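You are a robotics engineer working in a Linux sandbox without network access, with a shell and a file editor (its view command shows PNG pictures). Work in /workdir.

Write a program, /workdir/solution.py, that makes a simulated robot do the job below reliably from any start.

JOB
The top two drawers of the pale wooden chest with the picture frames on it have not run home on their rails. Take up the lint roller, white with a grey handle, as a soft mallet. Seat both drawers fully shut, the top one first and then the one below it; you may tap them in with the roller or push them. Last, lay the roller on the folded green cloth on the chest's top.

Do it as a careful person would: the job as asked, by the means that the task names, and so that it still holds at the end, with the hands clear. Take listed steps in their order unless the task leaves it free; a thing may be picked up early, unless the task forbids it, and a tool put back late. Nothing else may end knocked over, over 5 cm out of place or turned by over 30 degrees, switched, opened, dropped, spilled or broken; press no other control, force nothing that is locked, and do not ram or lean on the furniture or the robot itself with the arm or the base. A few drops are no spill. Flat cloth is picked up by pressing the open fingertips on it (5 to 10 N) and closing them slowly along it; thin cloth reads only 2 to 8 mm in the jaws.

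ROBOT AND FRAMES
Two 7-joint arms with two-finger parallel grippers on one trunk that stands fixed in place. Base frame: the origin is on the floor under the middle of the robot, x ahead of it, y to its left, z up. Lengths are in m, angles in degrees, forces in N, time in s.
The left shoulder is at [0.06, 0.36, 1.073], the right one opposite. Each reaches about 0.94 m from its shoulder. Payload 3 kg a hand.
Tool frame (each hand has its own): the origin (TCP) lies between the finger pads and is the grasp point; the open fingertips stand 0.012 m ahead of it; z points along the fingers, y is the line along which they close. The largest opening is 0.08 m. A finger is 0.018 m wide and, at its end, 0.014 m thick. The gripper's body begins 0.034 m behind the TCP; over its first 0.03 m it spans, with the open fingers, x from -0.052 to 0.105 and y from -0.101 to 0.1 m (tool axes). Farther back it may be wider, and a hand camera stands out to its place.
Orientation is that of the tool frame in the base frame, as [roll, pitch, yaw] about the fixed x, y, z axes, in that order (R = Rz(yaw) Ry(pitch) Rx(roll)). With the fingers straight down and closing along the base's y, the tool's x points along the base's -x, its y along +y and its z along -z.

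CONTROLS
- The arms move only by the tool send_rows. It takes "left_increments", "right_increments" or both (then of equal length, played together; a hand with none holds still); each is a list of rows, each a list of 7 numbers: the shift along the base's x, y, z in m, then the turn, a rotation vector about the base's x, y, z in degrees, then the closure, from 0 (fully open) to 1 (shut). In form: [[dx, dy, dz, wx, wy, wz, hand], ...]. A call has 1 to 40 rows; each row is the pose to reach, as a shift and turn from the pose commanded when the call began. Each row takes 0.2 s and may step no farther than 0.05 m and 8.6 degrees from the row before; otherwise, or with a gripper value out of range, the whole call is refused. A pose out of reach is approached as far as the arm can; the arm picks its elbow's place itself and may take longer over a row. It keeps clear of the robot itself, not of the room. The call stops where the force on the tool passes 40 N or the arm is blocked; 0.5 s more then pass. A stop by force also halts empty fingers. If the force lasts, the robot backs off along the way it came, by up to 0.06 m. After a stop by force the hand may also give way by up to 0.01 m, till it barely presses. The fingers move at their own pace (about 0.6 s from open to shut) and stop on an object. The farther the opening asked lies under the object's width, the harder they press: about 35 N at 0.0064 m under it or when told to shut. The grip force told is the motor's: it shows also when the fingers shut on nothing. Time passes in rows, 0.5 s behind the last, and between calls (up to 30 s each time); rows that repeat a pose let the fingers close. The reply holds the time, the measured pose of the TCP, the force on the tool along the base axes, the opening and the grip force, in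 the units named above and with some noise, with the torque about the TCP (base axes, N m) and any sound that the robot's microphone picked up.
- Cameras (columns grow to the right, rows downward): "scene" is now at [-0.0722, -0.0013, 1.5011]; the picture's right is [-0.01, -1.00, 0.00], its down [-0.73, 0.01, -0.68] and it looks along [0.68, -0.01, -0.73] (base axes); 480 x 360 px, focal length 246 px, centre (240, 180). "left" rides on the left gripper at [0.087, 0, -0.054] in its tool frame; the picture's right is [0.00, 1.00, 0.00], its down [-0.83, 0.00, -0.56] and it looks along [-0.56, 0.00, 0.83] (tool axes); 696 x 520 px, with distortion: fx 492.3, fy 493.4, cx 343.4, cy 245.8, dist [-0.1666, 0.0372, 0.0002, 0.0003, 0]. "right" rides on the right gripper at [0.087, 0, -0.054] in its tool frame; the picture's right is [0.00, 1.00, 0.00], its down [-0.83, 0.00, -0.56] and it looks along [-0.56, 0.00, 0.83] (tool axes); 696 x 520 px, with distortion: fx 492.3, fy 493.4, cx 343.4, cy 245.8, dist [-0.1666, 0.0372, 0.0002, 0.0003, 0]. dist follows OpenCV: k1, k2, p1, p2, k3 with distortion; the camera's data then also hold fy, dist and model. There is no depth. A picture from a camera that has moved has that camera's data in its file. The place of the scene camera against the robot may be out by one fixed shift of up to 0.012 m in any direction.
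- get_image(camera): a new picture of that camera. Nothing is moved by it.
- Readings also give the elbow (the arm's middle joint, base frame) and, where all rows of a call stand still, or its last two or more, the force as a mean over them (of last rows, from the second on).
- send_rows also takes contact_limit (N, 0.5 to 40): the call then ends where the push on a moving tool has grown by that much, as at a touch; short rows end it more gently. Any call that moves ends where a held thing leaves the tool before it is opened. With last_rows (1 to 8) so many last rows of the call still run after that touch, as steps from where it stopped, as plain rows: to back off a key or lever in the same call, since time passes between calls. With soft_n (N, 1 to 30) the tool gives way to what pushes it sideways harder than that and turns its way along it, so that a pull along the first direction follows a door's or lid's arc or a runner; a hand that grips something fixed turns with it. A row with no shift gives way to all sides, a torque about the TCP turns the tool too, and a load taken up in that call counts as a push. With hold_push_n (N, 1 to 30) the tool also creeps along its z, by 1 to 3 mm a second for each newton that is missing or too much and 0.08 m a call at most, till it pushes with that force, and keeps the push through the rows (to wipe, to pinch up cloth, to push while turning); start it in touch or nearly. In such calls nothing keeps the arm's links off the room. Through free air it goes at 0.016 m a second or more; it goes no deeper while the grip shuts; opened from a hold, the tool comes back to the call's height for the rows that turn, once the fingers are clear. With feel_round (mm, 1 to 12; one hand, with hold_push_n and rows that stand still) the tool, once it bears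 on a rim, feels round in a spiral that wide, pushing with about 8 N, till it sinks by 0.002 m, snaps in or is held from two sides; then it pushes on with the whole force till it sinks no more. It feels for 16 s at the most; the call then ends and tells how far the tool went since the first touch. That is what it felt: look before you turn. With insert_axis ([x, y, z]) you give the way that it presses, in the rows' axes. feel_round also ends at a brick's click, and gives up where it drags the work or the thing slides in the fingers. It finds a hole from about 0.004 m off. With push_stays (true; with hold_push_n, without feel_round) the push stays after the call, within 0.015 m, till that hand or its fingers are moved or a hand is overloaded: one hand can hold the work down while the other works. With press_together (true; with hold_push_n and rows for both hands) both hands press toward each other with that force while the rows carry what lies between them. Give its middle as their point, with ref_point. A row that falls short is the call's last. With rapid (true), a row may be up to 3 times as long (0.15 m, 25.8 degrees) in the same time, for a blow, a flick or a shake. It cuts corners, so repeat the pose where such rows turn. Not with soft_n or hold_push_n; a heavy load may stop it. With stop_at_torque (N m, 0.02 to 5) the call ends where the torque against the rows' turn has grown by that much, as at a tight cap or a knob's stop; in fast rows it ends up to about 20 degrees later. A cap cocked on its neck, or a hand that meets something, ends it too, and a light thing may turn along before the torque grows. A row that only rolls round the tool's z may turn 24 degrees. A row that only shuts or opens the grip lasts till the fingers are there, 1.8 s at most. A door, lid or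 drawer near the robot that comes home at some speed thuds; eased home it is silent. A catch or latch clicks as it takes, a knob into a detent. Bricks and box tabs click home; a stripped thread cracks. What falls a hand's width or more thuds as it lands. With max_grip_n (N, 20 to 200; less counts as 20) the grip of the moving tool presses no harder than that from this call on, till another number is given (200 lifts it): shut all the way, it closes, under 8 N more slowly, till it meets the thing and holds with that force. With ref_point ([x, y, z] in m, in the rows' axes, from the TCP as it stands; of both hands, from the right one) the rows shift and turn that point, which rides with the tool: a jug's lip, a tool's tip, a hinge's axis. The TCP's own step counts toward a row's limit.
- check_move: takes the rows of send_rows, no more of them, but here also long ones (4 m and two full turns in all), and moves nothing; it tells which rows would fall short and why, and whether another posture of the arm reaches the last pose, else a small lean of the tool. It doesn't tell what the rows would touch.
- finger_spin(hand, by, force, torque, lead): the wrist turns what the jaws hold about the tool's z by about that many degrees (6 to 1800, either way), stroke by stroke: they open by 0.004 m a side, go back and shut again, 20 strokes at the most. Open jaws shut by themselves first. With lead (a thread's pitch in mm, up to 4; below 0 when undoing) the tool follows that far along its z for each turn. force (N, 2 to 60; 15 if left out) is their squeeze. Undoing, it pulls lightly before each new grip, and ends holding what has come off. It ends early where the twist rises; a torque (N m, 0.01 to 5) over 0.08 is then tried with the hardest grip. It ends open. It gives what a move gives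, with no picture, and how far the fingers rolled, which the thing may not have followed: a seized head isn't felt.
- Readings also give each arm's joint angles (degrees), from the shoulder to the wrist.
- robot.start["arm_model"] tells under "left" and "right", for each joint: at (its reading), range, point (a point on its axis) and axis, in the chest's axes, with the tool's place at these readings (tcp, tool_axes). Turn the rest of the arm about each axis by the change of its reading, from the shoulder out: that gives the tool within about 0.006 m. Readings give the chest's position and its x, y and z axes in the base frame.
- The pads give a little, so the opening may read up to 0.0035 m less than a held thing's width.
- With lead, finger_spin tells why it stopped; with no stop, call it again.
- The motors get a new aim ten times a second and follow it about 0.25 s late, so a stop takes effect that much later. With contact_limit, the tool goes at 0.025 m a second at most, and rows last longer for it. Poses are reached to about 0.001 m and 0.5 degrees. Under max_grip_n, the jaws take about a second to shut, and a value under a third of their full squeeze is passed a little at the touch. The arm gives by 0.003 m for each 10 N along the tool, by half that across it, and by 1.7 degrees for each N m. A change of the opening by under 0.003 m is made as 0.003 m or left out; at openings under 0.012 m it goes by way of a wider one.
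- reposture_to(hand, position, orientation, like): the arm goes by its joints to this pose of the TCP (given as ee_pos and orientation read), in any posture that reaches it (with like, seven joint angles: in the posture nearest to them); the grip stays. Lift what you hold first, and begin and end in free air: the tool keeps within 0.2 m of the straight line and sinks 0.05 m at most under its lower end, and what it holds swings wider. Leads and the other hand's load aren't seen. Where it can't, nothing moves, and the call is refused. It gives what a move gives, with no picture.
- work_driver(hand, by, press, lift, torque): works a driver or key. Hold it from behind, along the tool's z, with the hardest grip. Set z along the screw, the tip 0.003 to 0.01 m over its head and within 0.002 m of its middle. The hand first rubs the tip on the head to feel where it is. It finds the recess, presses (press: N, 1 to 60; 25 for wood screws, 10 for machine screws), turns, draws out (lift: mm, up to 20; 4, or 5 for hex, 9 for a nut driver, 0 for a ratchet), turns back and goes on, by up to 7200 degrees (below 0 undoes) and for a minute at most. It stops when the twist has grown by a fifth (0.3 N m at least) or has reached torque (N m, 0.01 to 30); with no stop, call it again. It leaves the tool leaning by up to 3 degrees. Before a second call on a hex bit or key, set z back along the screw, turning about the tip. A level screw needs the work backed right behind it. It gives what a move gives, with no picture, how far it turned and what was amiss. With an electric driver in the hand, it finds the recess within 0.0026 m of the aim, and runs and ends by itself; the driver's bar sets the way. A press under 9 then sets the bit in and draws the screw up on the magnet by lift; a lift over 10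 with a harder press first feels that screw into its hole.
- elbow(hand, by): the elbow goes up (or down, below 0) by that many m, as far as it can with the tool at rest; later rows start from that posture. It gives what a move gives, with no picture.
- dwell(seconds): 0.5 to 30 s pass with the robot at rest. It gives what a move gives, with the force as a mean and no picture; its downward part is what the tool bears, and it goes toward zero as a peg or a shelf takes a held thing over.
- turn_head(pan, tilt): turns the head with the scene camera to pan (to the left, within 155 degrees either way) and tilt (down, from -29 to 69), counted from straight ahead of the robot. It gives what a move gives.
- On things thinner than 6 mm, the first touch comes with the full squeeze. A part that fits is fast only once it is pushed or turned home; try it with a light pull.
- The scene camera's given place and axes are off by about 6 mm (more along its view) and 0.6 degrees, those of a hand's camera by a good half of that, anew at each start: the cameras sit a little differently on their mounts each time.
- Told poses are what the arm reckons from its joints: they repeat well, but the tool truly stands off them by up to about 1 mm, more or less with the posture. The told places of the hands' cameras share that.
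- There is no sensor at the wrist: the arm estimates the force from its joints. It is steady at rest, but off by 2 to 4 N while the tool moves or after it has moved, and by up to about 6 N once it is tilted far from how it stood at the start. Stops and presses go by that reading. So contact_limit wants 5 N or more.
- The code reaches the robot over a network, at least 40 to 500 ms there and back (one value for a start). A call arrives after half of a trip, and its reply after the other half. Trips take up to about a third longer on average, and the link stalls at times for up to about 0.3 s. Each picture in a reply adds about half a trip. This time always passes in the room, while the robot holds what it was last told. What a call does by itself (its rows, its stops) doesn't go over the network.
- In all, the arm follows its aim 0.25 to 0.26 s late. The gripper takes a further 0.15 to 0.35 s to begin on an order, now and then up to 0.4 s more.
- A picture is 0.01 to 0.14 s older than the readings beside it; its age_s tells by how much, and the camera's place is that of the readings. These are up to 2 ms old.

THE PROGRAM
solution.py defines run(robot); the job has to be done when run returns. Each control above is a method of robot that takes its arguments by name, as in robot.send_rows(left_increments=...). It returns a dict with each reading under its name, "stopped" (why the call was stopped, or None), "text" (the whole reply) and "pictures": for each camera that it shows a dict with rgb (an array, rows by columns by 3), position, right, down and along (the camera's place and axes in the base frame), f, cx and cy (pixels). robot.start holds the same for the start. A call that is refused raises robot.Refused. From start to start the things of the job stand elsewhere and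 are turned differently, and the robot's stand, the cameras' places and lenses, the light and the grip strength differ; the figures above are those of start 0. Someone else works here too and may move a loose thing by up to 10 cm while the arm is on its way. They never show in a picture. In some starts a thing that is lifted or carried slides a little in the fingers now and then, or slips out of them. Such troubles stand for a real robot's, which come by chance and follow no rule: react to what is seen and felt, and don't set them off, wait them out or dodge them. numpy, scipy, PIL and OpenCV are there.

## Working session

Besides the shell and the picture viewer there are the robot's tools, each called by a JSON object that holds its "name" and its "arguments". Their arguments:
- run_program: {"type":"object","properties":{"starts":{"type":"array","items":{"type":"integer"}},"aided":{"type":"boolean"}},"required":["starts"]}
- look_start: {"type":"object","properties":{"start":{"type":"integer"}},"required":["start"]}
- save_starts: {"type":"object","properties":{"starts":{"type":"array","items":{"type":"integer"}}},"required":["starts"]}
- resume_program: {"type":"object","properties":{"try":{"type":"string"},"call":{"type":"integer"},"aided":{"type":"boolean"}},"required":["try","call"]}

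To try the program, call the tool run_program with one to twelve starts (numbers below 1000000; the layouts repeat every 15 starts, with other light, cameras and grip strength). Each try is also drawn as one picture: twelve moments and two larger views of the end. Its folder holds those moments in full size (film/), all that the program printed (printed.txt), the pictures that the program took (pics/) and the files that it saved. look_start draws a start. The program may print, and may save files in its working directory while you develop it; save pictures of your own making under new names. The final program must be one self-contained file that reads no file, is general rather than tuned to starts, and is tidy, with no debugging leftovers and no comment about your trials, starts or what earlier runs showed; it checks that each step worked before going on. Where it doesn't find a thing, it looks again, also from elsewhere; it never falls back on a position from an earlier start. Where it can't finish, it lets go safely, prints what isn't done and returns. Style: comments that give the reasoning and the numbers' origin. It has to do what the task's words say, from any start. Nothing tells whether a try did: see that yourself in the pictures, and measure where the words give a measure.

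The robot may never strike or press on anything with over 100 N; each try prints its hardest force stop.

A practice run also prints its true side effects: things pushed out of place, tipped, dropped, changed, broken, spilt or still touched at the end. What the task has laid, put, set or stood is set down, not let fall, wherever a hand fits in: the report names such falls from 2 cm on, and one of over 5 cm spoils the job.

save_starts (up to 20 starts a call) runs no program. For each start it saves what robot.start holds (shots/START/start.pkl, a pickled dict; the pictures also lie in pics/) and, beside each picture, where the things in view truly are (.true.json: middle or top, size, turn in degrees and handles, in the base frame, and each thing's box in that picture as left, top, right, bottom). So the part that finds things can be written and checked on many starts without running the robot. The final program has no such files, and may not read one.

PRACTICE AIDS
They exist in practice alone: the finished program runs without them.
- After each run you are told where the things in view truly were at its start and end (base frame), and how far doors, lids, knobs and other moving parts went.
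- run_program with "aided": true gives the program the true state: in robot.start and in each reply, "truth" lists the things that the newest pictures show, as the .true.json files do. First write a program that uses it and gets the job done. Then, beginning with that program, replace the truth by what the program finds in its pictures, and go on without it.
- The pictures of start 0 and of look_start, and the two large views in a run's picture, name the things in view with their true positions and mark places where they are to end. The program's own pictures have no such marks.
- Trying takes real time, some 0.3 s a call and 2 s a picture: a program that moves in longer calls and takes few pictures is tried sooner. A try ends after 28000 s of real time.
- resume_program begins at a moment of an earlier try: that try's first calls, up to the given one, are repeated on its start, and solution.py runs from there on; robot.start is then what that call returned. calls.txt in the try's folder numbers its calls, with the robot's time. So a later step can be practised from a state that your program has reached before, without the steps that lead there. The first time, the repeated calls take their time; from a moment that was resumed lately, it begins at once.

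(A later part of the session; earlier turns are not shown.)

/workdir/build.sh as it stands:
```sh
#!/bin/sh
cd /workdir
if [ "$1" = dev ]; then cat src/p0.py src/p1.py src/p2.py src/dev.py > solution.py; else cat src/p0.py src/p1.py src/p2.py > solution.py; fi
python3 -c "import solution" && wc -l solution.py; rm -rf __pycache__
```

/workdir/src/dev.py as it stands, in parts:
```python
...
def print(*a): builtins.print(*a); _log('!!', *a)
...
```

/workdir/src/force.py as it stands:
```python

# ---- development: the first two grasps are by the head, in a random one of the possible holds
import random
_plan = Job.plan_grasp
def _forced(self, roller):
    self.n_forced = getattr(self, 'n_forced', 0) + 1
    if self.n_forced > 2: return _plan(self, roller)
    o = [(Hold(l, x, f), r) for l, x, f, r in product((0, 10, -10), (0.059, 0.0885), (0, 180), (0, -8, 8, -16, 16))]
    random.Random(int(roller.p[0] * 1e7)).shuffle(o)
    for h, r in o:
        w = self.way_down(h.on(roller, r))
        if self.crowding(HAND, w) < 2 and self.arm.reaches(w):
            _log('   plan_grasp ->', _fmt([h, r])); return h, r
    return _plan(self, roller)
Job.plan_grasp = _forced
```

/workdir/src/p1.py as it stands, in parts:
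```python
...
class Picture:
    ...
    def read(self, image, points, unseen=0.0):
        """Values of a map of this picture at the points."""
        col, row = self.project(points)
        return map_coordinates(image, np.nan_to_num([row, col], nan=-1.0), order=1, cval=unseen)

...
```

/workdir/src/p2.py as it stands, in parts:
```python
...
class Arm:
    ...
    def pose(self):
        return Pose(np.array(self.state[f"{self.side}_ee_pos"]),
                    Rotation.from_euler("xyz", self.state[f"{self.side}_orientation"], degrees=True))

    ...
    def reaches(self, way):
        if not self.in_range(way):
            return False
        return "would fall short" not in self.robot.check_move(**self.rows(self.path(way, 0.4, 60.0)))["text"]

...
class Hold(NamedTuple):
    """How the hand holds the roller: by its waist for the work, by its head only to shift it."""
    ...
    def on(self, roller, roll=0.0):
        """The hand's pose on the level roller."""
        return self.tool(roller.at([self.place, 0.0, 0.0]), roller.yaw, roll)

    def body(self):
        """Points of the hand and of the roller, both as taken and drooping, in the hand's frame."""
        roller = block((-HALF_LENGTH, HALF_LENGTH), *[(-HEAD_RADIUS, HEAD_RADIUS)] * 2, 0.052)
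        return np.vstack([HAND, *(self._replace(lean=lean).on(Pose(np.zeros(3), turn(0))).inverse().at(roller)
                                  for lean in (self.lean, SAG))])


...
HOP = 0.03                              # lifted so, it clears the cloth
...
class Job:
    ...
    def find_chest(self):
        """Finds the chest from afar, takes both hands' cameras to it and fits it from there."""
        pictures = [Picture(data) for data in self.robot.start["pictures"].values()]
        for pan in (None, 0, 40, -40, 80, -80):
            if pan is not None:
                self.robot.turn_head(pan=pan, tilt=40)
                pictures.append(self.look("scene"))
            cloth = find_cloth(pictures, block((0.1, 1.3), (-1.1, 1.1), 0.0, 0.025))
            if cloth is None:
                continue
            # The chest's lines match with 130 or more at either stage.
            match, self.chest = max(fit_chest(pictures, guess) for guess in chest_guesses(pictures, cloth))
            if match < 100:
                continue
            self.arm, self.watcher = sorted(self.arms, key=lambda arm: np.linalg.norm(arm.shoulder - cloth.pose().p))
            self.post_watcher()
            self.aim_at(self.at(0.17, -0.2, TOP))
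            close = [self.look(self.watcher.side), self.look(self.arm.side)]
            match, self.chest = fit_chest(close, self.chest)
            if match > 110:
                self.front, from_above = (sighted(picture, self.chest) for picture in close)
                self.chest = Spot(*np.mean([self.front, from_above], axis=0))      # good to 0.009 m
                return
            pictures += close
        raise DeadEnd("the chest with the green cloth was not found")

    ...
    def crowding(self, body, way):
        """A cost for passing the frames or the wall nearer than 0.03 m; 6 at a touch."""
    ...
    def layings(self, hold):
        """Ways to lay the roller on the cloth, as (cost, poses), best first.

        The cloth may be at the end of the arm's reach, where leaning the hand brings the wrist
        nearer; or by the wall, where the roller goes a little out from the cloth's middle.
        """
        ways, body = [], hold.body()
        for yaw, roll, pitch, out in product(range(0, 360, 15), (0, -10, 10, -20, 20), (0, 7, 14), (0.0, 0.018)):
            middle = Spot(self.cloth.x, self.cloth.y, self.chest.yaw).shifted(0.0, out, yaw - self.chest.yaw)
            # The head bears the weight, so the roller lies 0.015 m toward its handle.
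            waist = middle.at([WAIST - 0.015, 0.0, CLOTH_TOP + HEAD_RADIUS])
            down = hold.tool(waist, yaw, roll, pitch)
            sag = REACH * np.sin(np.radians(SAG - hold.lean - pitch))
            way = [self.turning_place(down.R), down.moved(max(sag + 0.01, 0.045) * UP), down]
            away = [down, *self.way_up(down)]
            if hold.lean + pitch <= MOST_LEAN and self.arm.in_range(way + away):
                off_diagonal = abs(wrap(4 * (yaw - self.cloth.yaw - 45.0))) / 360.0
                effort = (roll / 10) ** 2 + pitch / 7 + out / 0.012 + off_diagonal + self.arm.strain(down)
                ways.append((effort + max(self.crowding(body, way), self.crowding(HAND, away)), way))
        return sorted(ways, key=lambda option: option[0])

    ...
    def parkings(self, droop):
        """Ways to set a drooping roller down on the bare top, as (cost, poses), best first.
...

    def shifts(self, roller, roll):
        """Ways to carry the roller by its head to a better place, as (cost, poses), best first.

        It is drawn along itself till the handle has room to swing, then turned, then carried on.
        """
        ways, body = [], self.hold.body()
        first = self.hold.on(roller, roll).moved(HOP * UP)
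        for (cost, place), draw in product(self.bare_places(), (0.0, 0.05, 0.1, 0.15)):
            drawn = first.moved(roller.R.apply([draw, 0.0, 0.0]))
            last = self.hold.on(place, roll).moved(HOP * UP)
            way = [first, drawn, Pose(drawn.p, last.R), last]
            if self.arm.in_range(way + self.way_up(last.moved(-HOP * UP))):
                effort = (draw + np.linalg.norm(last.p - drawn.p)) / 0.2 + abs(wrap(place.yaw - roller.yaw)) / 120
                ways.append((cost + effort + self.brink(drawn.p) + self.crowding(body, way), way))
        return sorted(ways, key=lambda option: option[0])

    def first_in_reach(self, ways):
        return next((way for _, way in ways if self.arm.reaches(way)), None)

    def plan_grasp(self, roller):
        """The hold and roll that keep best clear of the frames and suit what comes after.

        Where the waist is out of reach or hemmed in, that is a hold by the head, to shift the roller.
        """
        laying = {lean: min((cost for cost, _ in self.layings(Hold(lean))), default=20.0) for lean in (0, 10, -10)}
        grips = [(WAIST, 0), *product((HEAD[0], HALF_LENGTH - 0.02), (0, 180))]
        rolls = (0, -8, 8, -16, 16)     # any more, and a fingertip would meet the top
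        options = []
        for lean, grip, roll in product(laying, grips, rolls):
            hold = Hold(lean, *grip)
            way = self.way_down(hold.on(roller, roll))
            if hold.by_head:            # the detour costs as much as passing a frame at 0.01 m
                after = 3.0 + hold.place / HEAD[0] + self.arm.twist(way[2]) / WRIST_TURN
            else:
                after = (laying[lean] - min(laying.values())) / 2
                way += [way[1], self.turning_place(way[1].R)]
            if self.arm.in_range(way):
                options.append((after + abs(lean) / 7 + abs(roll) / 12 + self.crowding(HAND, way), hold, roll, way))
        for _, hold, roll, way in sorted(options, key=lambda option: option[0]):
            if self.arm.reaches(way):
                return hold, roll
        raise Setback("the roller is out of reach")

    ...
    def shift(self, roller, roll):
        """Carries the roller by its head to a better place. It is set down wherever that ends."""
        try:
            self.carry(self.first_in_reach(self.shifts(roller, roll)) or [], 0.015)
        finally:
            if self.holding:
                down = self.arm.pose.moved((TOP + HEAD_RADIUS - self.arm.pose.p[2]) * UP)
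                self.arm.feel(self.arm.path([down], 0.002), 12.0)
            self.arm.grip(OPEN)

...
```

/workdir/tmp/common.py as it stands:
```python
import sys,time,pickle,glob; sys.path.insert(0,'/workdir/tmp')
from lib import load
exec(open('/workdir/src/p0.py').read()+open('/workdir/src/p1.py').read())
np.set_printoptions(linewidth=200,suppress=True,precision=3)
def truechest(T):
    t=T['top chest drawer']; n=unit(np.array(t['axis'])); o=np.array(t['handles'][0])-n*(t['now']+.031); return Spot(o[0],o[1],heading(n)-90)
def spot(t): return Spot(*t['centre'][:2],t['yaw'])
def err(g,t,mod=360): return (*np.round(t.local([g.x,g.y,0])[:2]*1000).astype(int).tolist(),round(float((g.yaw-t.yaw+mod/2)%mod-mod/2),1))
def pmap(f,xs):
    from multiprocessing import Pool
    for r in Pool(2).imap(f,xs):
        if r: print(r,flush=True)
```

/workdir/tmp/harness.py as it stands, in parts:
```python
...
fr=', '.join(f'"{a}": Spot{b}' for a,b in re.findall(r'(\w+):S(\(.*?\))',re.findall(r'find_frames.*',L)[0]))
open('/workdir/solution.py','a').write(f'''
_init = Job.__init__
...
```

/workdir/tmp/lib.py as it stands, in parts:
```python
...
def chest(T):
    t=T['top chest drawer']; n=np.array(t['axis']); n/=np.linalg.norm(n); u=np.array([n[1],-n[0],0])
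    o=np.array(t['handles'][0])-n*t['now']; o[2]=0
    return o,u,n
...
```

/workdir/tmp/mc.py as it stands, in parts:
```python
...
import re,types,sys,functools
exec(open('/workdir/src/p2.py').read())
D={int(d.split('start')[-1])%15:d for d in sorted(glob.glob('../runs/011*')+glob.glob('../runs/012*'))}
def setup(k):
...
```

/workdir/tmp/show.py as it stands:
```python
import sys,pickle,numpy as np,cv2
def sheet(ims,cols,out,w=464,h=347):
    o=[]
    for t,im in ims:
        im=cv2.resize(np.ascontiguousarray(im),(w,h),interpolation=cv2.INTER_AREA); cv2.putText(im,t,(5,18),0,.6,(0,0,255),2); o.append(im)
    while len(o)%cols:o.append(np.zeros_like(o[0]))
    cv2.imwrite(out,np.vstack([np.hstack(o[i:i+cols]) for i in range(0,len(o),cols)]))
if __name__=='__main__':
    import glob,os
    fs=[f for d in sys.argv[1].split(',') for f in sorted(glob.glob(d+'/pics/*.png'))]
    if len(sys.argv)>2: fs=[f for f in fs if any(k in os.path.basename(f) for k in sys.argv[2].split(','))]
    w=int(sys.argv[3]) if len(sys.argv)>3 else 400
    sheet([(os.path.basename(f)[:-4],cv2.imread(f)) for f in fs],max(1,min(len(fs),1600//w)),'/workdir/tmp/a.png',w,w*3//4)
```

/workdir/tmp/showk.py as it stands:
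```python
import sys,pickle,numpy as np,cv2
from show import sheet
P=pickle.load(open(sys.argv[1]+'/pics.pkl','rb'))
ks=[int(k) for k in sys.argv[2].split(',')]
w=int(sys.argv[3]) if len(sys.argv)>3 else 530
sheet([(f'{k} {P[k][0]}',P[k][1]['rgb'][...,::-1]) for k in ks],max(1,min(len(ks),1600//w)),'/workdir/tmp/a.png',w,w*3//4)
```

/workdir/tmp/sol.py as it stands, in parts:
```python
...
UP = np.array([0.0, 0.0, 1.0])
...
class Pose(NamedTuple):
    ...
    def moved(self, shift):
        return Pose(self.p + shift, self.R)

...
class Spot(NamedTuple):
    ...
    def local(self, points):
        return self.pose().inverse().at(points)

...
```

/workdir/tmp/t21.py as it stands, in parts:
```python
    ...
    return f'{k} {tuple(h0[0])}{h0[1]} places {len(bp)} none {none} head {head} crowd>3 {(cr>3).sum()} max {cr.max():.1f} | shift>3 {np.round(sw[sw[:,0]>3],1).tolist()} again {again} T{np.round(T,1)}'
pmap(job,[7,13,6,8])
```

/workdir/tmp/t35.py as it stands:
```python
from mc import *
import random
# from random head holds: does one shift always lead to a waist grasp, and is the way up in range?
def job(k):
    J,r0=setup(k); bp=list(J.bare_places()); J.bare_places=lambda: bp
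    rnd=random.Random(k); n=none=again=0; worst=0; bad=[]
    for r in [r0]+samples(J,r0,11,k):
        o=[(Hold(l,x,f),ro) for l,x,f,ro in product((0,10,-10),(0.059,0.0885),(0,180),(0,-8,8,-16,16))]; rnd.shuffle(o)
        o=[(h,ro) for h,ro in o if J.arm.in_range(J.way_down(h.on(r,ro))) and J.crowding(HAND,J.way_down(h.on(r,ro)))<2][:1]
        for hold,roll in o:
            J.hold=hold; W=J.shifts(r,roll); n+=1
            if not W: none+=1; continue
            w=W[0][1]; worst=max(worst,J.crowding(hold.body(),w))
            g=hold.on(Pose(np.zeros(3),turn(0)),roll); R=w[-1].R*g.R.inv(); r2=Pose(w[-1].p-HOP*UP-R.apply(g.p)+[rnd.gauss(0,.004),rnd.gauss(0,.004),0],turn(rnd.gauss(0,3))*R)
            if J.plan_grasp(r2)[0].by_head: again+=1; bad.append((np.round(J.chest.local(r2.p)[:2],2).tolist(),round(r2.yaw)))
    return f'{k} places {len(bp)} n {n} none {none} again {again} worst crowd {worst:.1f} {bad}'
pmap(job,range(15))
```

```bash
cd /workdir && python3 - <<'E'
s=open('src/p2.py').read()
def rep(a,b):
    global s
    assert s.count(a)==1,(s.count(a),a)
    s=s.replace(a,b)
rep("def shifts(self, roller, roll):","def shifts(self, roller, hold, roll):")
rep('''        ways, body = [], self.hold.body()
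        first = self.hold.on(roller, roll).moved(HOP * UP)''','''        ways, body = [], hold.body()
        first = hold.on(roller, roll).moved(HOP * UP)''')
rep("last = self.hold.on(place, roll).moved(HOP * UP)","last = hold.on(place, roll).moved(HOP * UP)")
rep('''            if self.arm.reaches(way):
                return hold, roll''','''            if self.arm.reaches(way) and (not hold.by_head or self.shifts(roller, hold, roll)):
                return hold, roll''')
rep("self.first_in_reach(self.shifts(roller, roll))","self.first_in_reach(self.shifts(roller, self.hold, roll))")
open('src/p2.py','w').write(s)
E
cd tmp && sed -i 's/J.shifts(r,roll)/J.shifts(r,hold,roll)/' t21.py t35.py && sed -i 's/pmap(job,\[7,13,6,8\])/pmap(job,range(15))/' t21.py && cat > t36.py <<'E'
from mc import *
def job(k):
    J,r0=setup(k); o=[]
    for dr in (30,50):
        W=J.parkings(dr); o.append(f'{len(W)} {W[0][0]:.1f} crowd {J.crowding(Hold(10).body(),W[0][1]):.1f} at {np.round(J.chest.local(W[0][1][-1].p)[:2],2)}' if W else 'NONE')
    return f'{k} roller {np.round(J.chest.local(r0.p)[:2],2)} cloth {np.round(J.chest.local(J.cloth.pose().p)[:2],2)} sh {np.round(J.chest.local(J.arm.shoulder)[:2],2)} '+' | '.join(o)
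pmap(job,range(15))
E
python3 t36.py; time python3 t21.py
```

```text
0 roller [-0.19 -0.04] cloth [-0.23 -0.31] sh [-0.81  0.08] 171 -0.6 crowd 0.0 at [-0.2 -0.1] | 152 -0.6 crowd 0.0 at [-0.2 -0.1]
1 roller [-0.19 -0.05] cloth [-0.22 -0.2 ] sh [-0.86  0.12] 14 0.4 crowd 0.0 at [-0.24 -0.05] | 12 0.4 crowd 0.0 at [-0.24 -0.05]
2 roller [-0.25 -0.16] cloth [-0.19 -0.41] sh [-0.77  0.12] 255 -0.9 crowd 0.0 at [-0.2  -0.14] | 231 -0.9 crowd 0.0 at [-0.2  -0.14]
3 roller [-0.18 -0.03] cloth [-0.18 -0.32] sh [-0.81  0.08] 168 -0.9 crowd 0.0 at [-0.2  -0.14] | 148 -0.9 crowd 0.0 at [-0.2  -0.14]
4 roller [-0.19 -0.09] cloth [-0.17 -0.39] sh [-0.82  0.08] 190 -0.5 crowd 0.0 at [-0.24 -0.14] | 168 -0.5 crowd 0.0 at [-0.24 -0.14]
5 roller [-0.17 -0.02] cloth [-0.16 -0.34] sh [-0.79  0.09] 199 -0.7 crowd 0.1 at [-0.2  -0.14] | 175 -0.7 crowd 0.1 at [-0.2  -0.14]
6 roller [-0.22 -0.09] cloth [-0.2  -0.36] sh [-0.87  0.13] 113 -0.5 crowd 0.0 at [-0.24 -0.1 ] | 86 -0.5 crowd 0.0 at [-0.24 -0.1 ]
7 roller [-0.21 -0.13] cloth [-0.16 -0.33] sh [-0.87  0.13] 93 -0.5 crowd 0.0 at [-0.24 -0.1 ] | 71 -0.5 crowd 0.0 at [-0.24 -0.1 ]
8 roller [-0.23 -0.07] cloth [-0.24 -0.27] sh [-0.83  0.17] 94 -0.5 crowd 0.0 at [-0.24 -0.1 ] | 75 -0.5 crowd 0.0 at [-0.24 -0.1 ]
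9 roller [-0.22 -0.08] cloth [-0.22 -0.3 ] sh [-0.81  0.08] 142 -0.6 crowd 0.0 at [-0.2 -0.1] | 125 -0.6 crowd 0.0 at [-0.2 -0.1]
10 roller [-0.19 -0.04] cloth [-0.22 -0.23] sh [-0.81  0.19] 46 -0.7 crowd 0.0 at [-0.2 -0.1] | 37 -0.7 crowd 0.0 at [-0.2 -0.1]
11 roller [-0.13 -0.1 ] cloth [-0.17 -0.32] sh [-0.76  0.11] 235 -0.9 crowd 0.0 at [-0.2  -0.14] | 211 -0.9 crowd 0.0 at [-0.2  -0.14]
12 roller [-0.17 -0.08] cloth [-0.21 -0.38] sh [-0.77  0.12] 258 -0.9 crowd 0.0 at [-0.2  -0.14] | 231 -0.9 crowd 0.0 at [-0.2  -0.14]
13 roller [-0.23 -0.14] cloth [-0.21 -0.4 ] sh [-0.59  0.07] 333 -0.8 crowd 0.0 at [-0.2 -0.1] | 333 -0.8 crowd 0.0 at [-0.2 -0.1]
14 roller [-0.22 -0.09] cloth [-0.21 -0.39] sh [-0.81  0.12] 193 -0.9 crowd 0.0 at [-0.2  -0.14] | 169 -0.9 crowd 0.0 at [-0.2  -0.14]
0 (0, -0.023, 0)0 places 62 none 0 head 0 crowd>3 1 max 3.1 | shift>3 [] again 0 T[0.1 0. ]
1 (0, -0.023, 0)0 places 6 none 0 head 0 crowd>3 0 max 0.0 | shift>3 [] again 0 T[0. 0.]
2 (0, -0.023, 0)0 places 91 none 0 head 1 crowd>3 0 max 1.5 | shift>3 [] again 0 T[0.6 0.5]
3 (0, -0.023, 0)0 places 61 none 0 head 0 crowd>3 1 max 4.2 | shift>3 [] again 0 T[0.1 0. ]
4 (0, -0.023, 0)0 places 69 none 0 head 0 crowd>3 1 max 3.2 | shift>3 [] again 0 T[0.1 0. ]
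5 (0, -0.023, 0)0 places 71 none 0 head 0 crowd>3 0 max 0.0 | shift>3 [] again 0 T[0.1 0. ]
6 (0, np.float64(0.059), 180)0 places 42 none 0 head 40 crowd>3 0 max 0.3 | shift>3 [] again 0 T[0.2 0.2]
7 (0, np.float64(0.059), 180)0 places 35 none 0 head 35 crowd>3 0 max 1.5 | shift>3 [[3.4, 3.4], [4.0, 4.0], [3.5, 3.3], [3.6, 3.6], [3.8, 3.8], [6.8, 5.7], [3.1, 2.7], [5.8, 5.5], [3.4, 3.4], [3.5, 3.5], [3.8, 3.8], [6.4, 6.4], [6.5, 5.6], [5.4, 5.4], [3.4, 3.2], [3.2, 3.2], [5.5, 5.1], [4.7, 4.7], [5.0, 5.0]] again 0 T[0.2 0.1]
8 (0, -0.023, 0)0 places 34 none 0 head 19 crowd>3 0 max 0.0 | shift>3 [] again 0 T[0.2 0.1]
9 (0, -0.023, 0)0 places 52 none 0 head 0 crowd>3 2 max 4.7 | shift>3 [] again 0 T[0.1 0. ]
10 (0, -0.023, 0)0 places 18 none 0 head 0 crowd>3 0 max 1.4 | shift>3 [] again 0 T[0.1 0. ]
11 (0, -0.023, 0)0 places 83 none 0 head 0 crowd>3 2 max 4.6 | shift>3 [] again 0 T[0.1 0. ]
12 (0, -0.023, 0)0 places 91 none 0 head 5 crowd>3 0 max 2.1 | shift>3 [[3.1, 3.1]] again 0 T[0.6 0.6]
13 (0, -0.023, 0)0 places 111 none 0 head 18 crowd>3 1 max 3.0 | shift>3 [] again 0 T[1.1 0.9]
14 (0, -0.023, 0)0 places 70 none 0 head 2 crowd>3 0 max 1.3 | shift>3 [] again 0 T[0.4 0.3]
real	1m38.015s
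user	2m47.001s
sys	0m0.287s
```

```bash
cd /workdir && python3 - <<'E'
s=open('src/force.py').read()
s=s.replace("and self.arm.reaches(w):","and self.arm.reaches(w) and self.shifts(roller, h, r):")
open('src/force.py','w').write(s)
E
./build.sh dev && cat src/force.py >> solution.py
```

```text
1153 solution.py
```

{"name": "run_program", "arguments": {"starts": [332,337,343,338,346,351]}}

```text
start 332: the program ran to its end; ended at 276 s after 136 calls; force stops 0; side effects: none; picture: runs/028_start332/film.png
truly, at the start (base frame, m): lint roller middle [0.622, -0.196, 1.046], turned 153.0 degrees; top chest drawer middle [0.762, 0.018, 0.944], slid to 0.05 (shut 0.0, open 0.36); fourth chest drawer middle [0.758, 0.023, 0.784], slid to 0.05 (shut 0.0, open 0.36); folded cleaning cloth middle [0.837, -0.337, 1.03], turned 64.0 degrees; photo frame middle [0.838, -0.058, 1.109], turned -93.0 degrees; colouring pencil middle [0.675, 0.009, 0.931], turned -136.0 degrees
truly, at the end (base frame, m): lint roller middle [0.802, -0.33, 1.066], turned 15.0 degrees; top chest drawer middle [0.798, -0.017, 0.944], slid to -0.0 (shut 0.0, open 0.36); fourth chest drawer middle [0.793, -0.013, 0.784], slid to -0.0 (shut 0.0, open 0.36); folded cleaning cloth middle [0.836, -0.337, 1.03], turned 64.0 degrees; window handle middle [0.71, -0.54, 1.5], turned to 0.0 degrees (shut 0.0, open 90.0); photo frame middle [0.838, -0.058, 1.109], turned -93.0 degrees
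truly, parts that move: top chest drawer slides from 0 (shut) to 360 (open) mm: 50 at the start, -0 to 50 on the way, -0 at the end; fourth chest drawer slides from 0 (shut) to 360 (open) mm: 50 at the start, -0 to 50 on the way, -0 at the end; window handle turns from 0 (shut) to 90 (open) degrees: 0 at the start, 0 to 0 on the way, 0 at the end; third chest drawer slides from 0 (shut) to 360 (open) mm: 0 at the start, 0 to 0 on the way, 0 at the end
Setback: stopped in row 5 (right hand): the held thing left the tool; the commanded pose is now the measured one.
Setback: the roller had pivoted too far in the fingers.
Both drawers are shut and the roller lies on the cloth.

start 337: the program ran to its end; ended at 155 s after 87 calls; force stops 0; side effects: none; picture: runs/028_start337/film.png
truly, at the start (base frame, m): lint roller middle [0.705, -0.073, 1.046], turned -149.0 degrees; top chest drawer middle [0.833, 0.089, 0.944], slid to 0.05 (shut 0.0, open 0.36); fourth chest drawer middle [0.829, 0.094, 0.784], slid to 0.05 (shut 0.0, open 0.36); folded cleaning cloth middle [0.883, -0.178, 1.03], turned -8.0 degrees; photo frame middle [0.844, 0.078, 1.109], turned -93.0 degrees; window handle middle [0.781, -0.469, 1.5], turned to 0.0 degrees (shut 0.0, open 90.0); pinned note middle [0.767, -0.288, 0.867], its own corners [[0.713, -0.271, 0.86], [0.788, -0.325, 0.823], [0.81, -0.323, 0.891], [0.741, -0.254, 0.912]], 39% lying open; pinned note middle [0.641, -0.158, 0.815], its own corners [[0.542, -0.093, 0.698], [0.721, -0.254, 0.701], [0.725, -0.238, 0.939], [0.555, -0.068, 0.931]], 10% lying open
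truly, at the end (base frame, m): lint roller middle [0.872, -0.182, 1.066], turned 0.0 degrees; top chest drawer middle [0.868, 0.054, 0.944], slid to -0.0 (shut 0.0, open 0.36); fourth chest drawer middle [0.864, 0.058, 0.784], slid to -0.0 (shut 0.0, open 0.36); folded cleaning cloth middle [0.883, -0.178, 1.03], turned -8.0 degrees; photo frame middle [0.844, 0.078, 1.109], turned -93.0 degrees
truly, parts that move: top chest drawer slides from 0 (shut) to 360 (open) mm: 50 at the start, -0 to 50 on the way, -0 at the end; fourth chest drawer slides from 0 (shut) to 360 (open) mm: 50 at the start, -0 to 50 on the way, -0 at the end; window handle turns from 0 (shut) to 90 (open) degrees: 0 at the start, 0 to 0 on the way, 0 at the end; third chest drawer slides from 0 (shut) to 360 (open) mm: 0 at the start, 0 to 0 on the way, 0 at the end
Both drawers are shut and the roller lies on the cloth.

start 343: the program ran to its end; ended at 178 s after 97 calls; force stops 0; side effects: none; picture: runs/028_start343/film.png
truly, at the start (base frame, m): lint roller middle [0.42, -0.564, 1.046], turned 95.0 degrees; top chest drawer middle [0.652, -0.526, 0.944], slid to 0.05 (shut 0.0, open 0.36); fourth chest drawer middle [0.652, -0.52, 0.784], slid to 0.05 (shut 0.0, open 0.36); folded cleaning cloth middle [0.448, -0.822, 1.03], turned 43.0 degrees; photo frame middle [0.62, -0.594, 1.109], turned -138.0 degrees
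truly, at the end (base frame, m): lint roller middle [0.43, -0.786, 1.066], turned -46.0 degrees; top chest drawer middle [0.652, -0.576, 0.944], slid to -0.0 (shut 0.0, open 0.36); fourth chest drawer middle [0.652, -0.57, 0.784], slid to -0.0 (shut 0.0, open 0.36); folded cleaning cloth middle [0.448, -0.822, 1.03], turned 43.0 degrees; photo frame middle [0.62, -0.594, 1.109], turned -138.0 degrees
truly, parts that move: top chest drawer slides from 0 (shut) to 360 (open) mm: 50 at the start, -0 to 50 on the way, -0 at the end; fourth chest drawer slides from 0 (shut) to 360 (open) mm: 50 at the start, -0 to 50 on the way, -0 at the end; third chest drawer slides from 0 (shut) to 360 (open) mm: 0 at the start, 0 to 0 on the way, 0 at the end
Setback: the hand met something on its way down to the roller.
Setback: stopped in row 10 (right hand): the held thing left the tool; the commanded pose is now the measured one.
Both drawers are shut and the roller lies on the cloth.

start 338: the program ran to its end; ended at 147 s after 87 calls; force stops 0; side effects: none; picture: runs/028_start338/film.png
truly, at the start (base frame, m): lint roller middle [0.66, -0.112, 1.046], turned -143.0 degrees; top chest drawer middle [0.833, 0.019, 0.944], slid to 0.05 (shut 0.0, open 0.36); fourth chest drawer middle [0.829, 0.023, 0.784], slid to 0.05 (shut 0.0, open 0.36); folded cleaning cloth middle [0.8, -0.255, 1.03], turned 123.0 degrees
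truly, at the end (base frame, m): lint roller middle [0.775, -0.252, 1.066], turned -16.0 degrees; top chest drawer middle [0.868, -0.017, 0.944], slid to -0.0 (shut 0.0, open 0.36); fourth chest drawer middle [0.864, -0.012, 0.784], slid to -0.0 (shut 0.0, open 0.36); folded cleaning cloth middle [0.8, -0.255, 1.03], turned 123.0 degrees; photo frame middle [0.919, -0.068, 1.109], turned -93.0 degrees
truly, parts that move: top chest drawer slides from 0 (shut) to 360 (open) mm: 50 at the start, -0 to 50 on the way, -0 at the end; fourth chest drawer slides from 0 (shut) to 360 (open) mm: 50 at the start, -0 to 50 on the way, -0 at the end; window handle turns from 0 (shut) to 90 (open) degrees: 0 at the start, 0 to 0 on the way, 0 at the end; third chest drawer slides from 0 (shut) to 360 (open) mm: 0 at the start, 0 to 0 on the way, 0 at the end
Setback: the hand met something on its way down to the roller.
Both drawers are shut and the roller lies on the cloth.

start 346: the program ran to its end; ended at 169 s after 88 calls; force stops 0; side effects: none; picture: runs/028_start346/film.png
truly, at the start (base frame, m): lint roller middle [0.658, -0.008, 1.046], turned 45.0 degrees; top chest drawer middle [0.833, 0.089, 0.944], slid to 0.05 (shut 0.0, open 0.36); fourth chest drawer middle [0.829, 0.093, 0.784], slid to 0.05 (shut 0.0, open 0.36); folded cleaning cloth middle [0.745, -0.138, 1.03], turned -30.0 degrees; photo frame middle [0.861, 0.061, 1.109], turned -93.0 degrees
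truly, at the end (base frame, m): lint roller middle [0.727, -0.139, 1.066], turned 15.0 degrees; top chest drawer middle [0.868, 0.054, 0.944], slid to -0.0 (shut 0.0, open 0.36); fourth chest drawer middle [0.864, 0.058, 0.784], slid to -0.0 (shut 0.0, open 0.36); folded cleaning cloth middle [0.745, -0.138, 1.03], turned -30.0 degrees; photo frame middle [0.861, 0.061, 1.109], turned -93.0 degrees
truly, parts that move: top chest drawer slides from 0 (shut) to 360 (open) mm: 50 at the start, -0 to 50 on the way, -0 at the end; fourth chest drawer slides from 0 (shut) to 360 (open) mm: 50 at the start, -0 to 50 on the way, -0 at the end; third chest drawer slides from 0 (shut) to 360 (open) mm: 0 at the start, 0 to 0 on the way, 0 at the end
Both drawers are shut and the roller lies on the cloth.

start 351: the program ran to its end; ended at 160 s after 87 calls; force stops 0; side effects: none; picture: runs/028_start351/film.png
truly, at the start (base frame, m): lint roller middle [0.667, -0.051, 1.046], turned -100.0 degrees; top chest drawer middle [0.833, 0.089, 0.944], slid to 0.05 (shut 0.0, open 0.36); fourth chest drawer middle [0.829, 0.094, 0.784], slid to 0.05 (shut 0.0, open 0.36); folded cleaning cloth middle [0.871, -0.232, 1.03], turned -147.0 degrees; photo frame middle [0.907, 0.016, 1.109], turned -93.0 degrees
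truly, at the end (base frame, m): lint roller middle [0.86, -0.236, 1.066], turned 0.0 degrees; top chest drawer middle [0.868, 0.054, 0.944], slid to -0.0 (shut 0.0, open 0.36); fourth chest drawer middle [0.864, 0.058, 0.784], slid to -0.0 (shut 0.0, open 0.36); folded cleaning cloth middle [0.871, -0.232, 1.03], turned -147.0 degrees; photo frame middle [0.907, 0.016, 1.109], turned -93.0 degrees
truly, parts that move: top chest drawer slides from 0 (shut) to 360 (open) mm: 50 at the start, -0 to 50 on the way, -0 at the end; fourth chest drawer slides from 0 (shut) to 360 (open) mm: 50 at the start, -0 to 50 on the way, -0 at the end; third chest drawer slides from 0 (shut) to 360 (open) mm: 0 at the start, 0 to 0 on the way, 0 at the end
Both drawers are shut and the roller lies on the cloth.
```

```bash
cd /workdir && ./build.sh && cp solution.py tmp/solution_028.py; python3 tmp/summ.py 028; for s in 343 338; do echo == $s; grep -B7 -A1 "met something" runs/028_start$s/log.txt | cut -c1-230; done; for s in 332 343; do echo == $s; grep -B4 -A12 "^!! Setback: stopped in" runs/028_start$s/log.txt | cut -c1-230; done
```

```text
1108 solution.py
332 rot1 q115 r0.78 G(10,e,0,-8) r0.57 r0.38 S12--16 r0.80 G(-10,e,0,-8) r0.78 r0.70 S12--18 r0.80 G(0,w,0,0) r0.72 r0.51 !stopped_in_row_5_(right_hand r0.80 G(0,w,0,0) r0.72 r0.52 w422 D25/0.46 w426 P30s25/24 w494 D25/0.47 t-1 w544 P30s26/24 w607 D29/0.48 S20--6 S6s-14 S20--16 !the_roller_had_pivoted_too_f r0.79 t-1 G(0,w,0,0) r0.77 r0.52 w418 D21/0.46 s-2 w422 P32s26/24 w637 D26/0.47 s-2 S6s-0 r0.75 t-1 s-2
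337 rot1 q100 r0.70 G(0,e,180,16) r0.74 r0.74 S12--16 r0.69 G(10,e,0,16) r0.87 r0.82 S12--18 r0.68 G(0,w,0,0) r0.74 r0.57 w247 D4/0.40 w246 P30s18/24 w254 D1/0.42 t0 w255 P30s18/24 w262 D2/0.40 s1 S6s-7 r0.73 t0 s1
338 rot1 q96 r0.74 G(0,h,180,16) r0.64 !the_hand_met_something_on_it r0.77 G(0,h,180,0) r0.67 r0.52 S12--18 r0.75 r0.73 G(0,w,0,0) r0.73 r0.46 w275 D-1/0.46 w275 P30s25/23 w277 D-1/0.47 t0 w276 P30s26/24 w278 D0/0.48 s-1 S6s-2 r0.71 t0 s-1
343 rot1 q107 r0.74 G(0,h,0,0) r0.70 r0.60 S12s-15 r0.78 G(-10,h,0,0) r0.73 !the_hand_met_something_on_it r0.62 G(0,w,0,0) r0.45 r0.42 !stopped_in_row_10_(right_han r0.60 G(0,w,0,0) r0.54 r0.49 w247 D-2/0.42 w247 P30s19/21 w249 D2/0.37 t0 w258 P30s21/21 w281 D6/0.41 s0 S6s+0 r0.63 t0 s0
346 rot1 q93 r0.65 G(10,e,0,-16) r0.84 r0.66 S12--16 r0.68 G(10,h,0,-16) r0.81 r0.53 S12--18 r0.68 G(0,w,0,0) r0.77 r0.50 w239 D1/0.46 w239 P30s26/23 w251 D1/0.45 t1 w251 P30s26/23 w256 D2/0.46 s1 S6s-3 r0.78 t1 s1
351 rot1 q98 r0.78 G(10,h,180,8) r0.73 r0.73 S12--16 r0.77 G(10,h,0,-8) r0.87 r0.79 S12--16 r0.77 G(0,w,0,0) r0.84 r0.71 w251 D3/0.39 w250 P30s24/23 w267 D7/0.39 t0 w268 P30s23/23 w273 D8/0.38 s0 S6s-2 r0.71 t-1 s0
== 343
     pic 11 left
> take
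   plan_grasp -> [(-10, 0.059, 0), 0]
     r t57.6 n13  p [0.4925, -0.491, 1.1402] e [0, 0, 0] F [1.7, 1.2, 0.1] gap 0.0798 q7 -26.0 rot 0 elb [0.06, -0.41, 1.4] 
     pic 12 right
   fit_roller -> [P([0.439, -0.513, 1.046],20), 0.7253] 0.1s
     r t61.8 n23 8.0 p [0.4957, -0.4934, 1.0847] e [0, -1, 34] F [0.5, 1.7, 0.3] gap 0.0798 q7 -26.2 rot 0 elb [0.07, -0.4, 1.4] stopped in row 16 (right hand): the force on the tool change
!! Setback: the hand met something on its way down to the roller.
> survey
== 338
     pic 5 left
> take
   plan_grasp -> [(0, 0.059, 180), 16]
     r t20.4 n10  p [0.6132, -0.1462, 1.1404] e [0, 0, 0] F [-0.2, -1.1, -0.5] gap 0.08 q7 -5.2 rot 0 elb [0.16, -0.32, 1.38] 
     pic 6 right
   fit_roller -> [P([0.661, -0.111, 1.046],-143), 0.6398] 0.1s
     r t25.6 n24 8.0 p [0.614, -0.1456, 1.0705] e [0, 0, 20] F [0.9, -0.9, 0.9] gap 0.08 q7 -1.4 rot 0 elb [0.17, -0.32, 1.38] stopped in row 21 (right hand): the force on the tool change
!! Setback: the hand met something on its way down to the roller.
> survey
== 332
     pic 19 right
   fit_roller -> [P([0.654, -0.137, 1.046],82), 0.5073] 0.2s
     r t108.6 n6  p [0.6546, -0.1498, 1.0453] e [0, 0, 0] F [1.2, -0.8, 1.4] gap 0.0238 q7 -63.9 rot 0 elb [0.21, -0.29, 1.36] 
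     r t110.0 n10  p [0.6543, -0.1497, 1.0815] e [0, 0, -54] F [0.7, -0.4, -1.8] gap 0.0 q7 -63.6 rot 0 elb [0.2, -0.29, 1.36] stopped in row 5 (right hand): the held thing left the tool;
!! Setback: stopped in row 5 (right hand): the held thing left the tool; the commanded pose is now the measured one.
> survey
> withdraw
     r t112.4 n6  p [0.6543, -0.1496, 1.0815] e [0, 0, 0] F [0.8, -0.3, -1.8] gap 0.0517 q7 -63.5 rot 0 elb [0.2, -0.29, 1.36] 
     r t115.6 n11  p [0.5602, -0.1822, 1.2402] e [0, 1, 0] F [1.0, -0.6, -1.9] gap 0.0517 q7 -60.5 rot 0 elb [0.11, -0.35, 1.4] 
     r t118.7 n10  p [0.5312, -0.224, 1.3585] e [0, -1, 0] F [0.9, 0.1, -0.5] gap 0.0796 q7 0.8 rot 0 elb [0.1, -0.35, 1.4] 
     pic 20 right
     pic 21 left
     pic 22 scene
   find_cloth -> S(0.833,-0.336,65.4) 0.1s
   fit_roller -> [P([0.659, -0.13, 1.046],80), 0.7954] 0.1s
   find_frames -> {blue:S(0.800,-0.053,266.5), pink:S(0.934,0.131,274.0), beige:S(1.001,-0.114,265.3)} 1.2s
     pic 23 left
== 343
     pic 18 right
   fit_roller -> [P([0.45, -0.565, 1.046],33), 0.4203] 0.1s
     r t85.4 n6  p [0.4337, -0.5796, 1.0452] e [0, 0, 0] F [-0.1, 1.2, -0.4] gap 0.0199 q7 -40.5 rot 1 elb [-0.02, -0.47, 1.37] 
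     r t87.9 n10  p [0.4337, -0.5796, 1.1346] e [0, 0, -1] F [-0.1, 2.1, 0.4] gap 0.0 q7 -41.3 rot 0 elb [-0.03, -0.47, 1.36] stopped in row 10 (right hand): the held thing left the tool
!! Setback: stopped in row 10 (right hand): the held thing left the tool; the commanded pose is now the measured one.
> survey
> withdraw
     r t90.3 n6  p [0.4336, -0.5796, 1.1347] e [0, 0, 0] F [-0.2, 1.9, 0.0] gap 0.0517 q7 -41.3 rot 0 elb [-0.03, -0.47, 1.36] 
     r t92.8 n9  p [0.3473, -0.5292, 1.2402] e [0, 0, 0] F [1.4, 0.8, -0.3] gap 0.0517 q7 -36.7 rot 0 elb [-0.11, -0.46, 1.33] 
     r t95.5 n10  p [0.3255, -0.5236, 1.3588] e [0, 1, 0] F [1.0, 0.9, 0.3] gap 0.0798 q7 15.4 rot 0 elb [-0.08, -0.38, 1.36] 
     pic 19 right
     pic 20 left
     pic 21 scene
   find_cloth -> S(0.441,-0.816,38.9) 0.1s
   fit_roller -> [P([0.454, -0.631, 1.046],35), 0.6028] 0.1s
   find_frames -> {blue:S(0.591,-0.560,581.8), pink:S(0.829,-0.532,613.7), beige:S(0.715,-0.790,629.5)} 1.3s
     pic 22 left
```

```bash
cd /workdir && grep -A12 "met something" runs/028_start338/log.txt | cut -c1-200 | grep -E "fit_roller|plan"; python3 tmp/showk.py runs/028_start338 6,7 600
```

```text
   fit_roller -> [P([0.713, -0.113, 1.046],-142), 0.7711] 0.1s
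```

View /workdir/tmp/a.png

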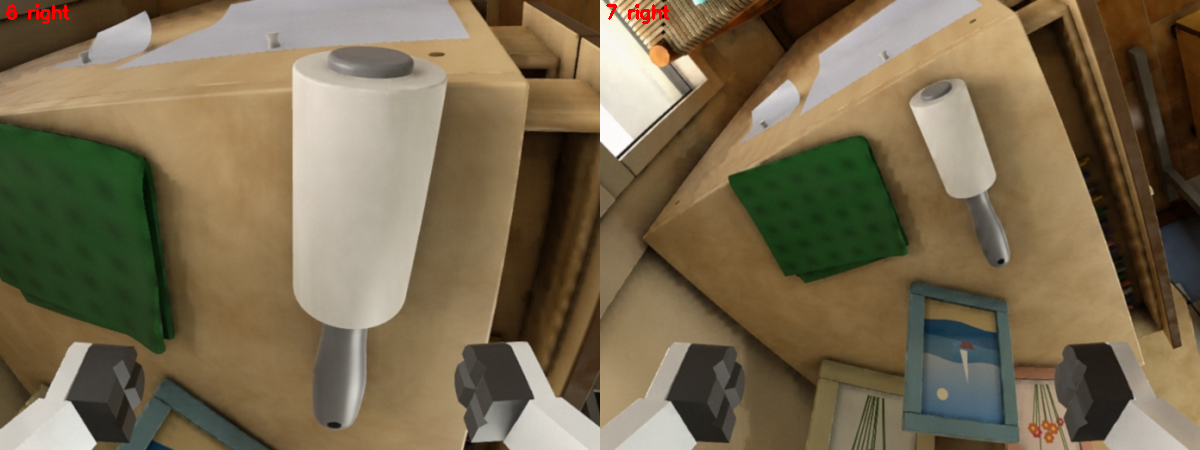

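```bash
cd /workdir && python3 - <<'E'
s=open('src/p2.py').read()
def rep(a,b):
    global s
    assert s.count(a)==1,(s.count(a),a)
    s=s.replace(a,b)
rep("            # The chest's lines match with 130 or more at either stage.\n","            # In its true place the chest matches with 120 to 300, in a wrong one with about 80.\n")
rep("if match > 110:","if match >= 100:")
open('src/p2.py','w').write(s)
E
./build.sh; awk 'length>120{print FILENAME": "FNR": "length}' solution.py; python3 - <<'E'
import ast,re,collections
src=open('/workdir/solution.py').read(); t=ast.parse(src)
names=collections.Counter(re.findall(r'[A-Za-z_]\w*',re.sub(r'#.*','',src)))
defs=[n.name for n in ast.walk(t) if isinstance(n,(ast.FunctionDef,ast.ClassDef))]+[n.id for n in ast.walk(t) if isinstance(n,ast.Name) and isinstance(n.ctx,ast.Store)]+[n.attr for n in ast.walk(t) if isinstance(n,ast.Attribute) and isinstance(n.ctx,ast.Store)]+[a.asname or a.name for n in ast.walk(t) if isinstance(n,(ast.Import,ast.ImportFrom)) for a in n.names]
print('unused:',sorted({d for d in defs if names[d]<2}))
for f in ast.walk(t):
    if isinstance(f,ast.FunctionDef):
        st={n.id for n in ast.walk(f) if isinstance(n,ast.Name) and isinstance(n.ctx,ast.Store)}|{a.arg for a in f.args.args}
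        ld={n.id for n in ast.walk(f) if isinstance(n,ast.Name) and isinstance(n.ctx,ast.Load)}
        if st-ld-{'_','self'}: print(f.name,st-ld-{'_','self'})
E
grep -nE -i "\b(trial|tries|layout|run [0-9]|truth|debug|open\(|pickle)" solution.py
```

```text
1108 solution.py
unused: ['run']
```

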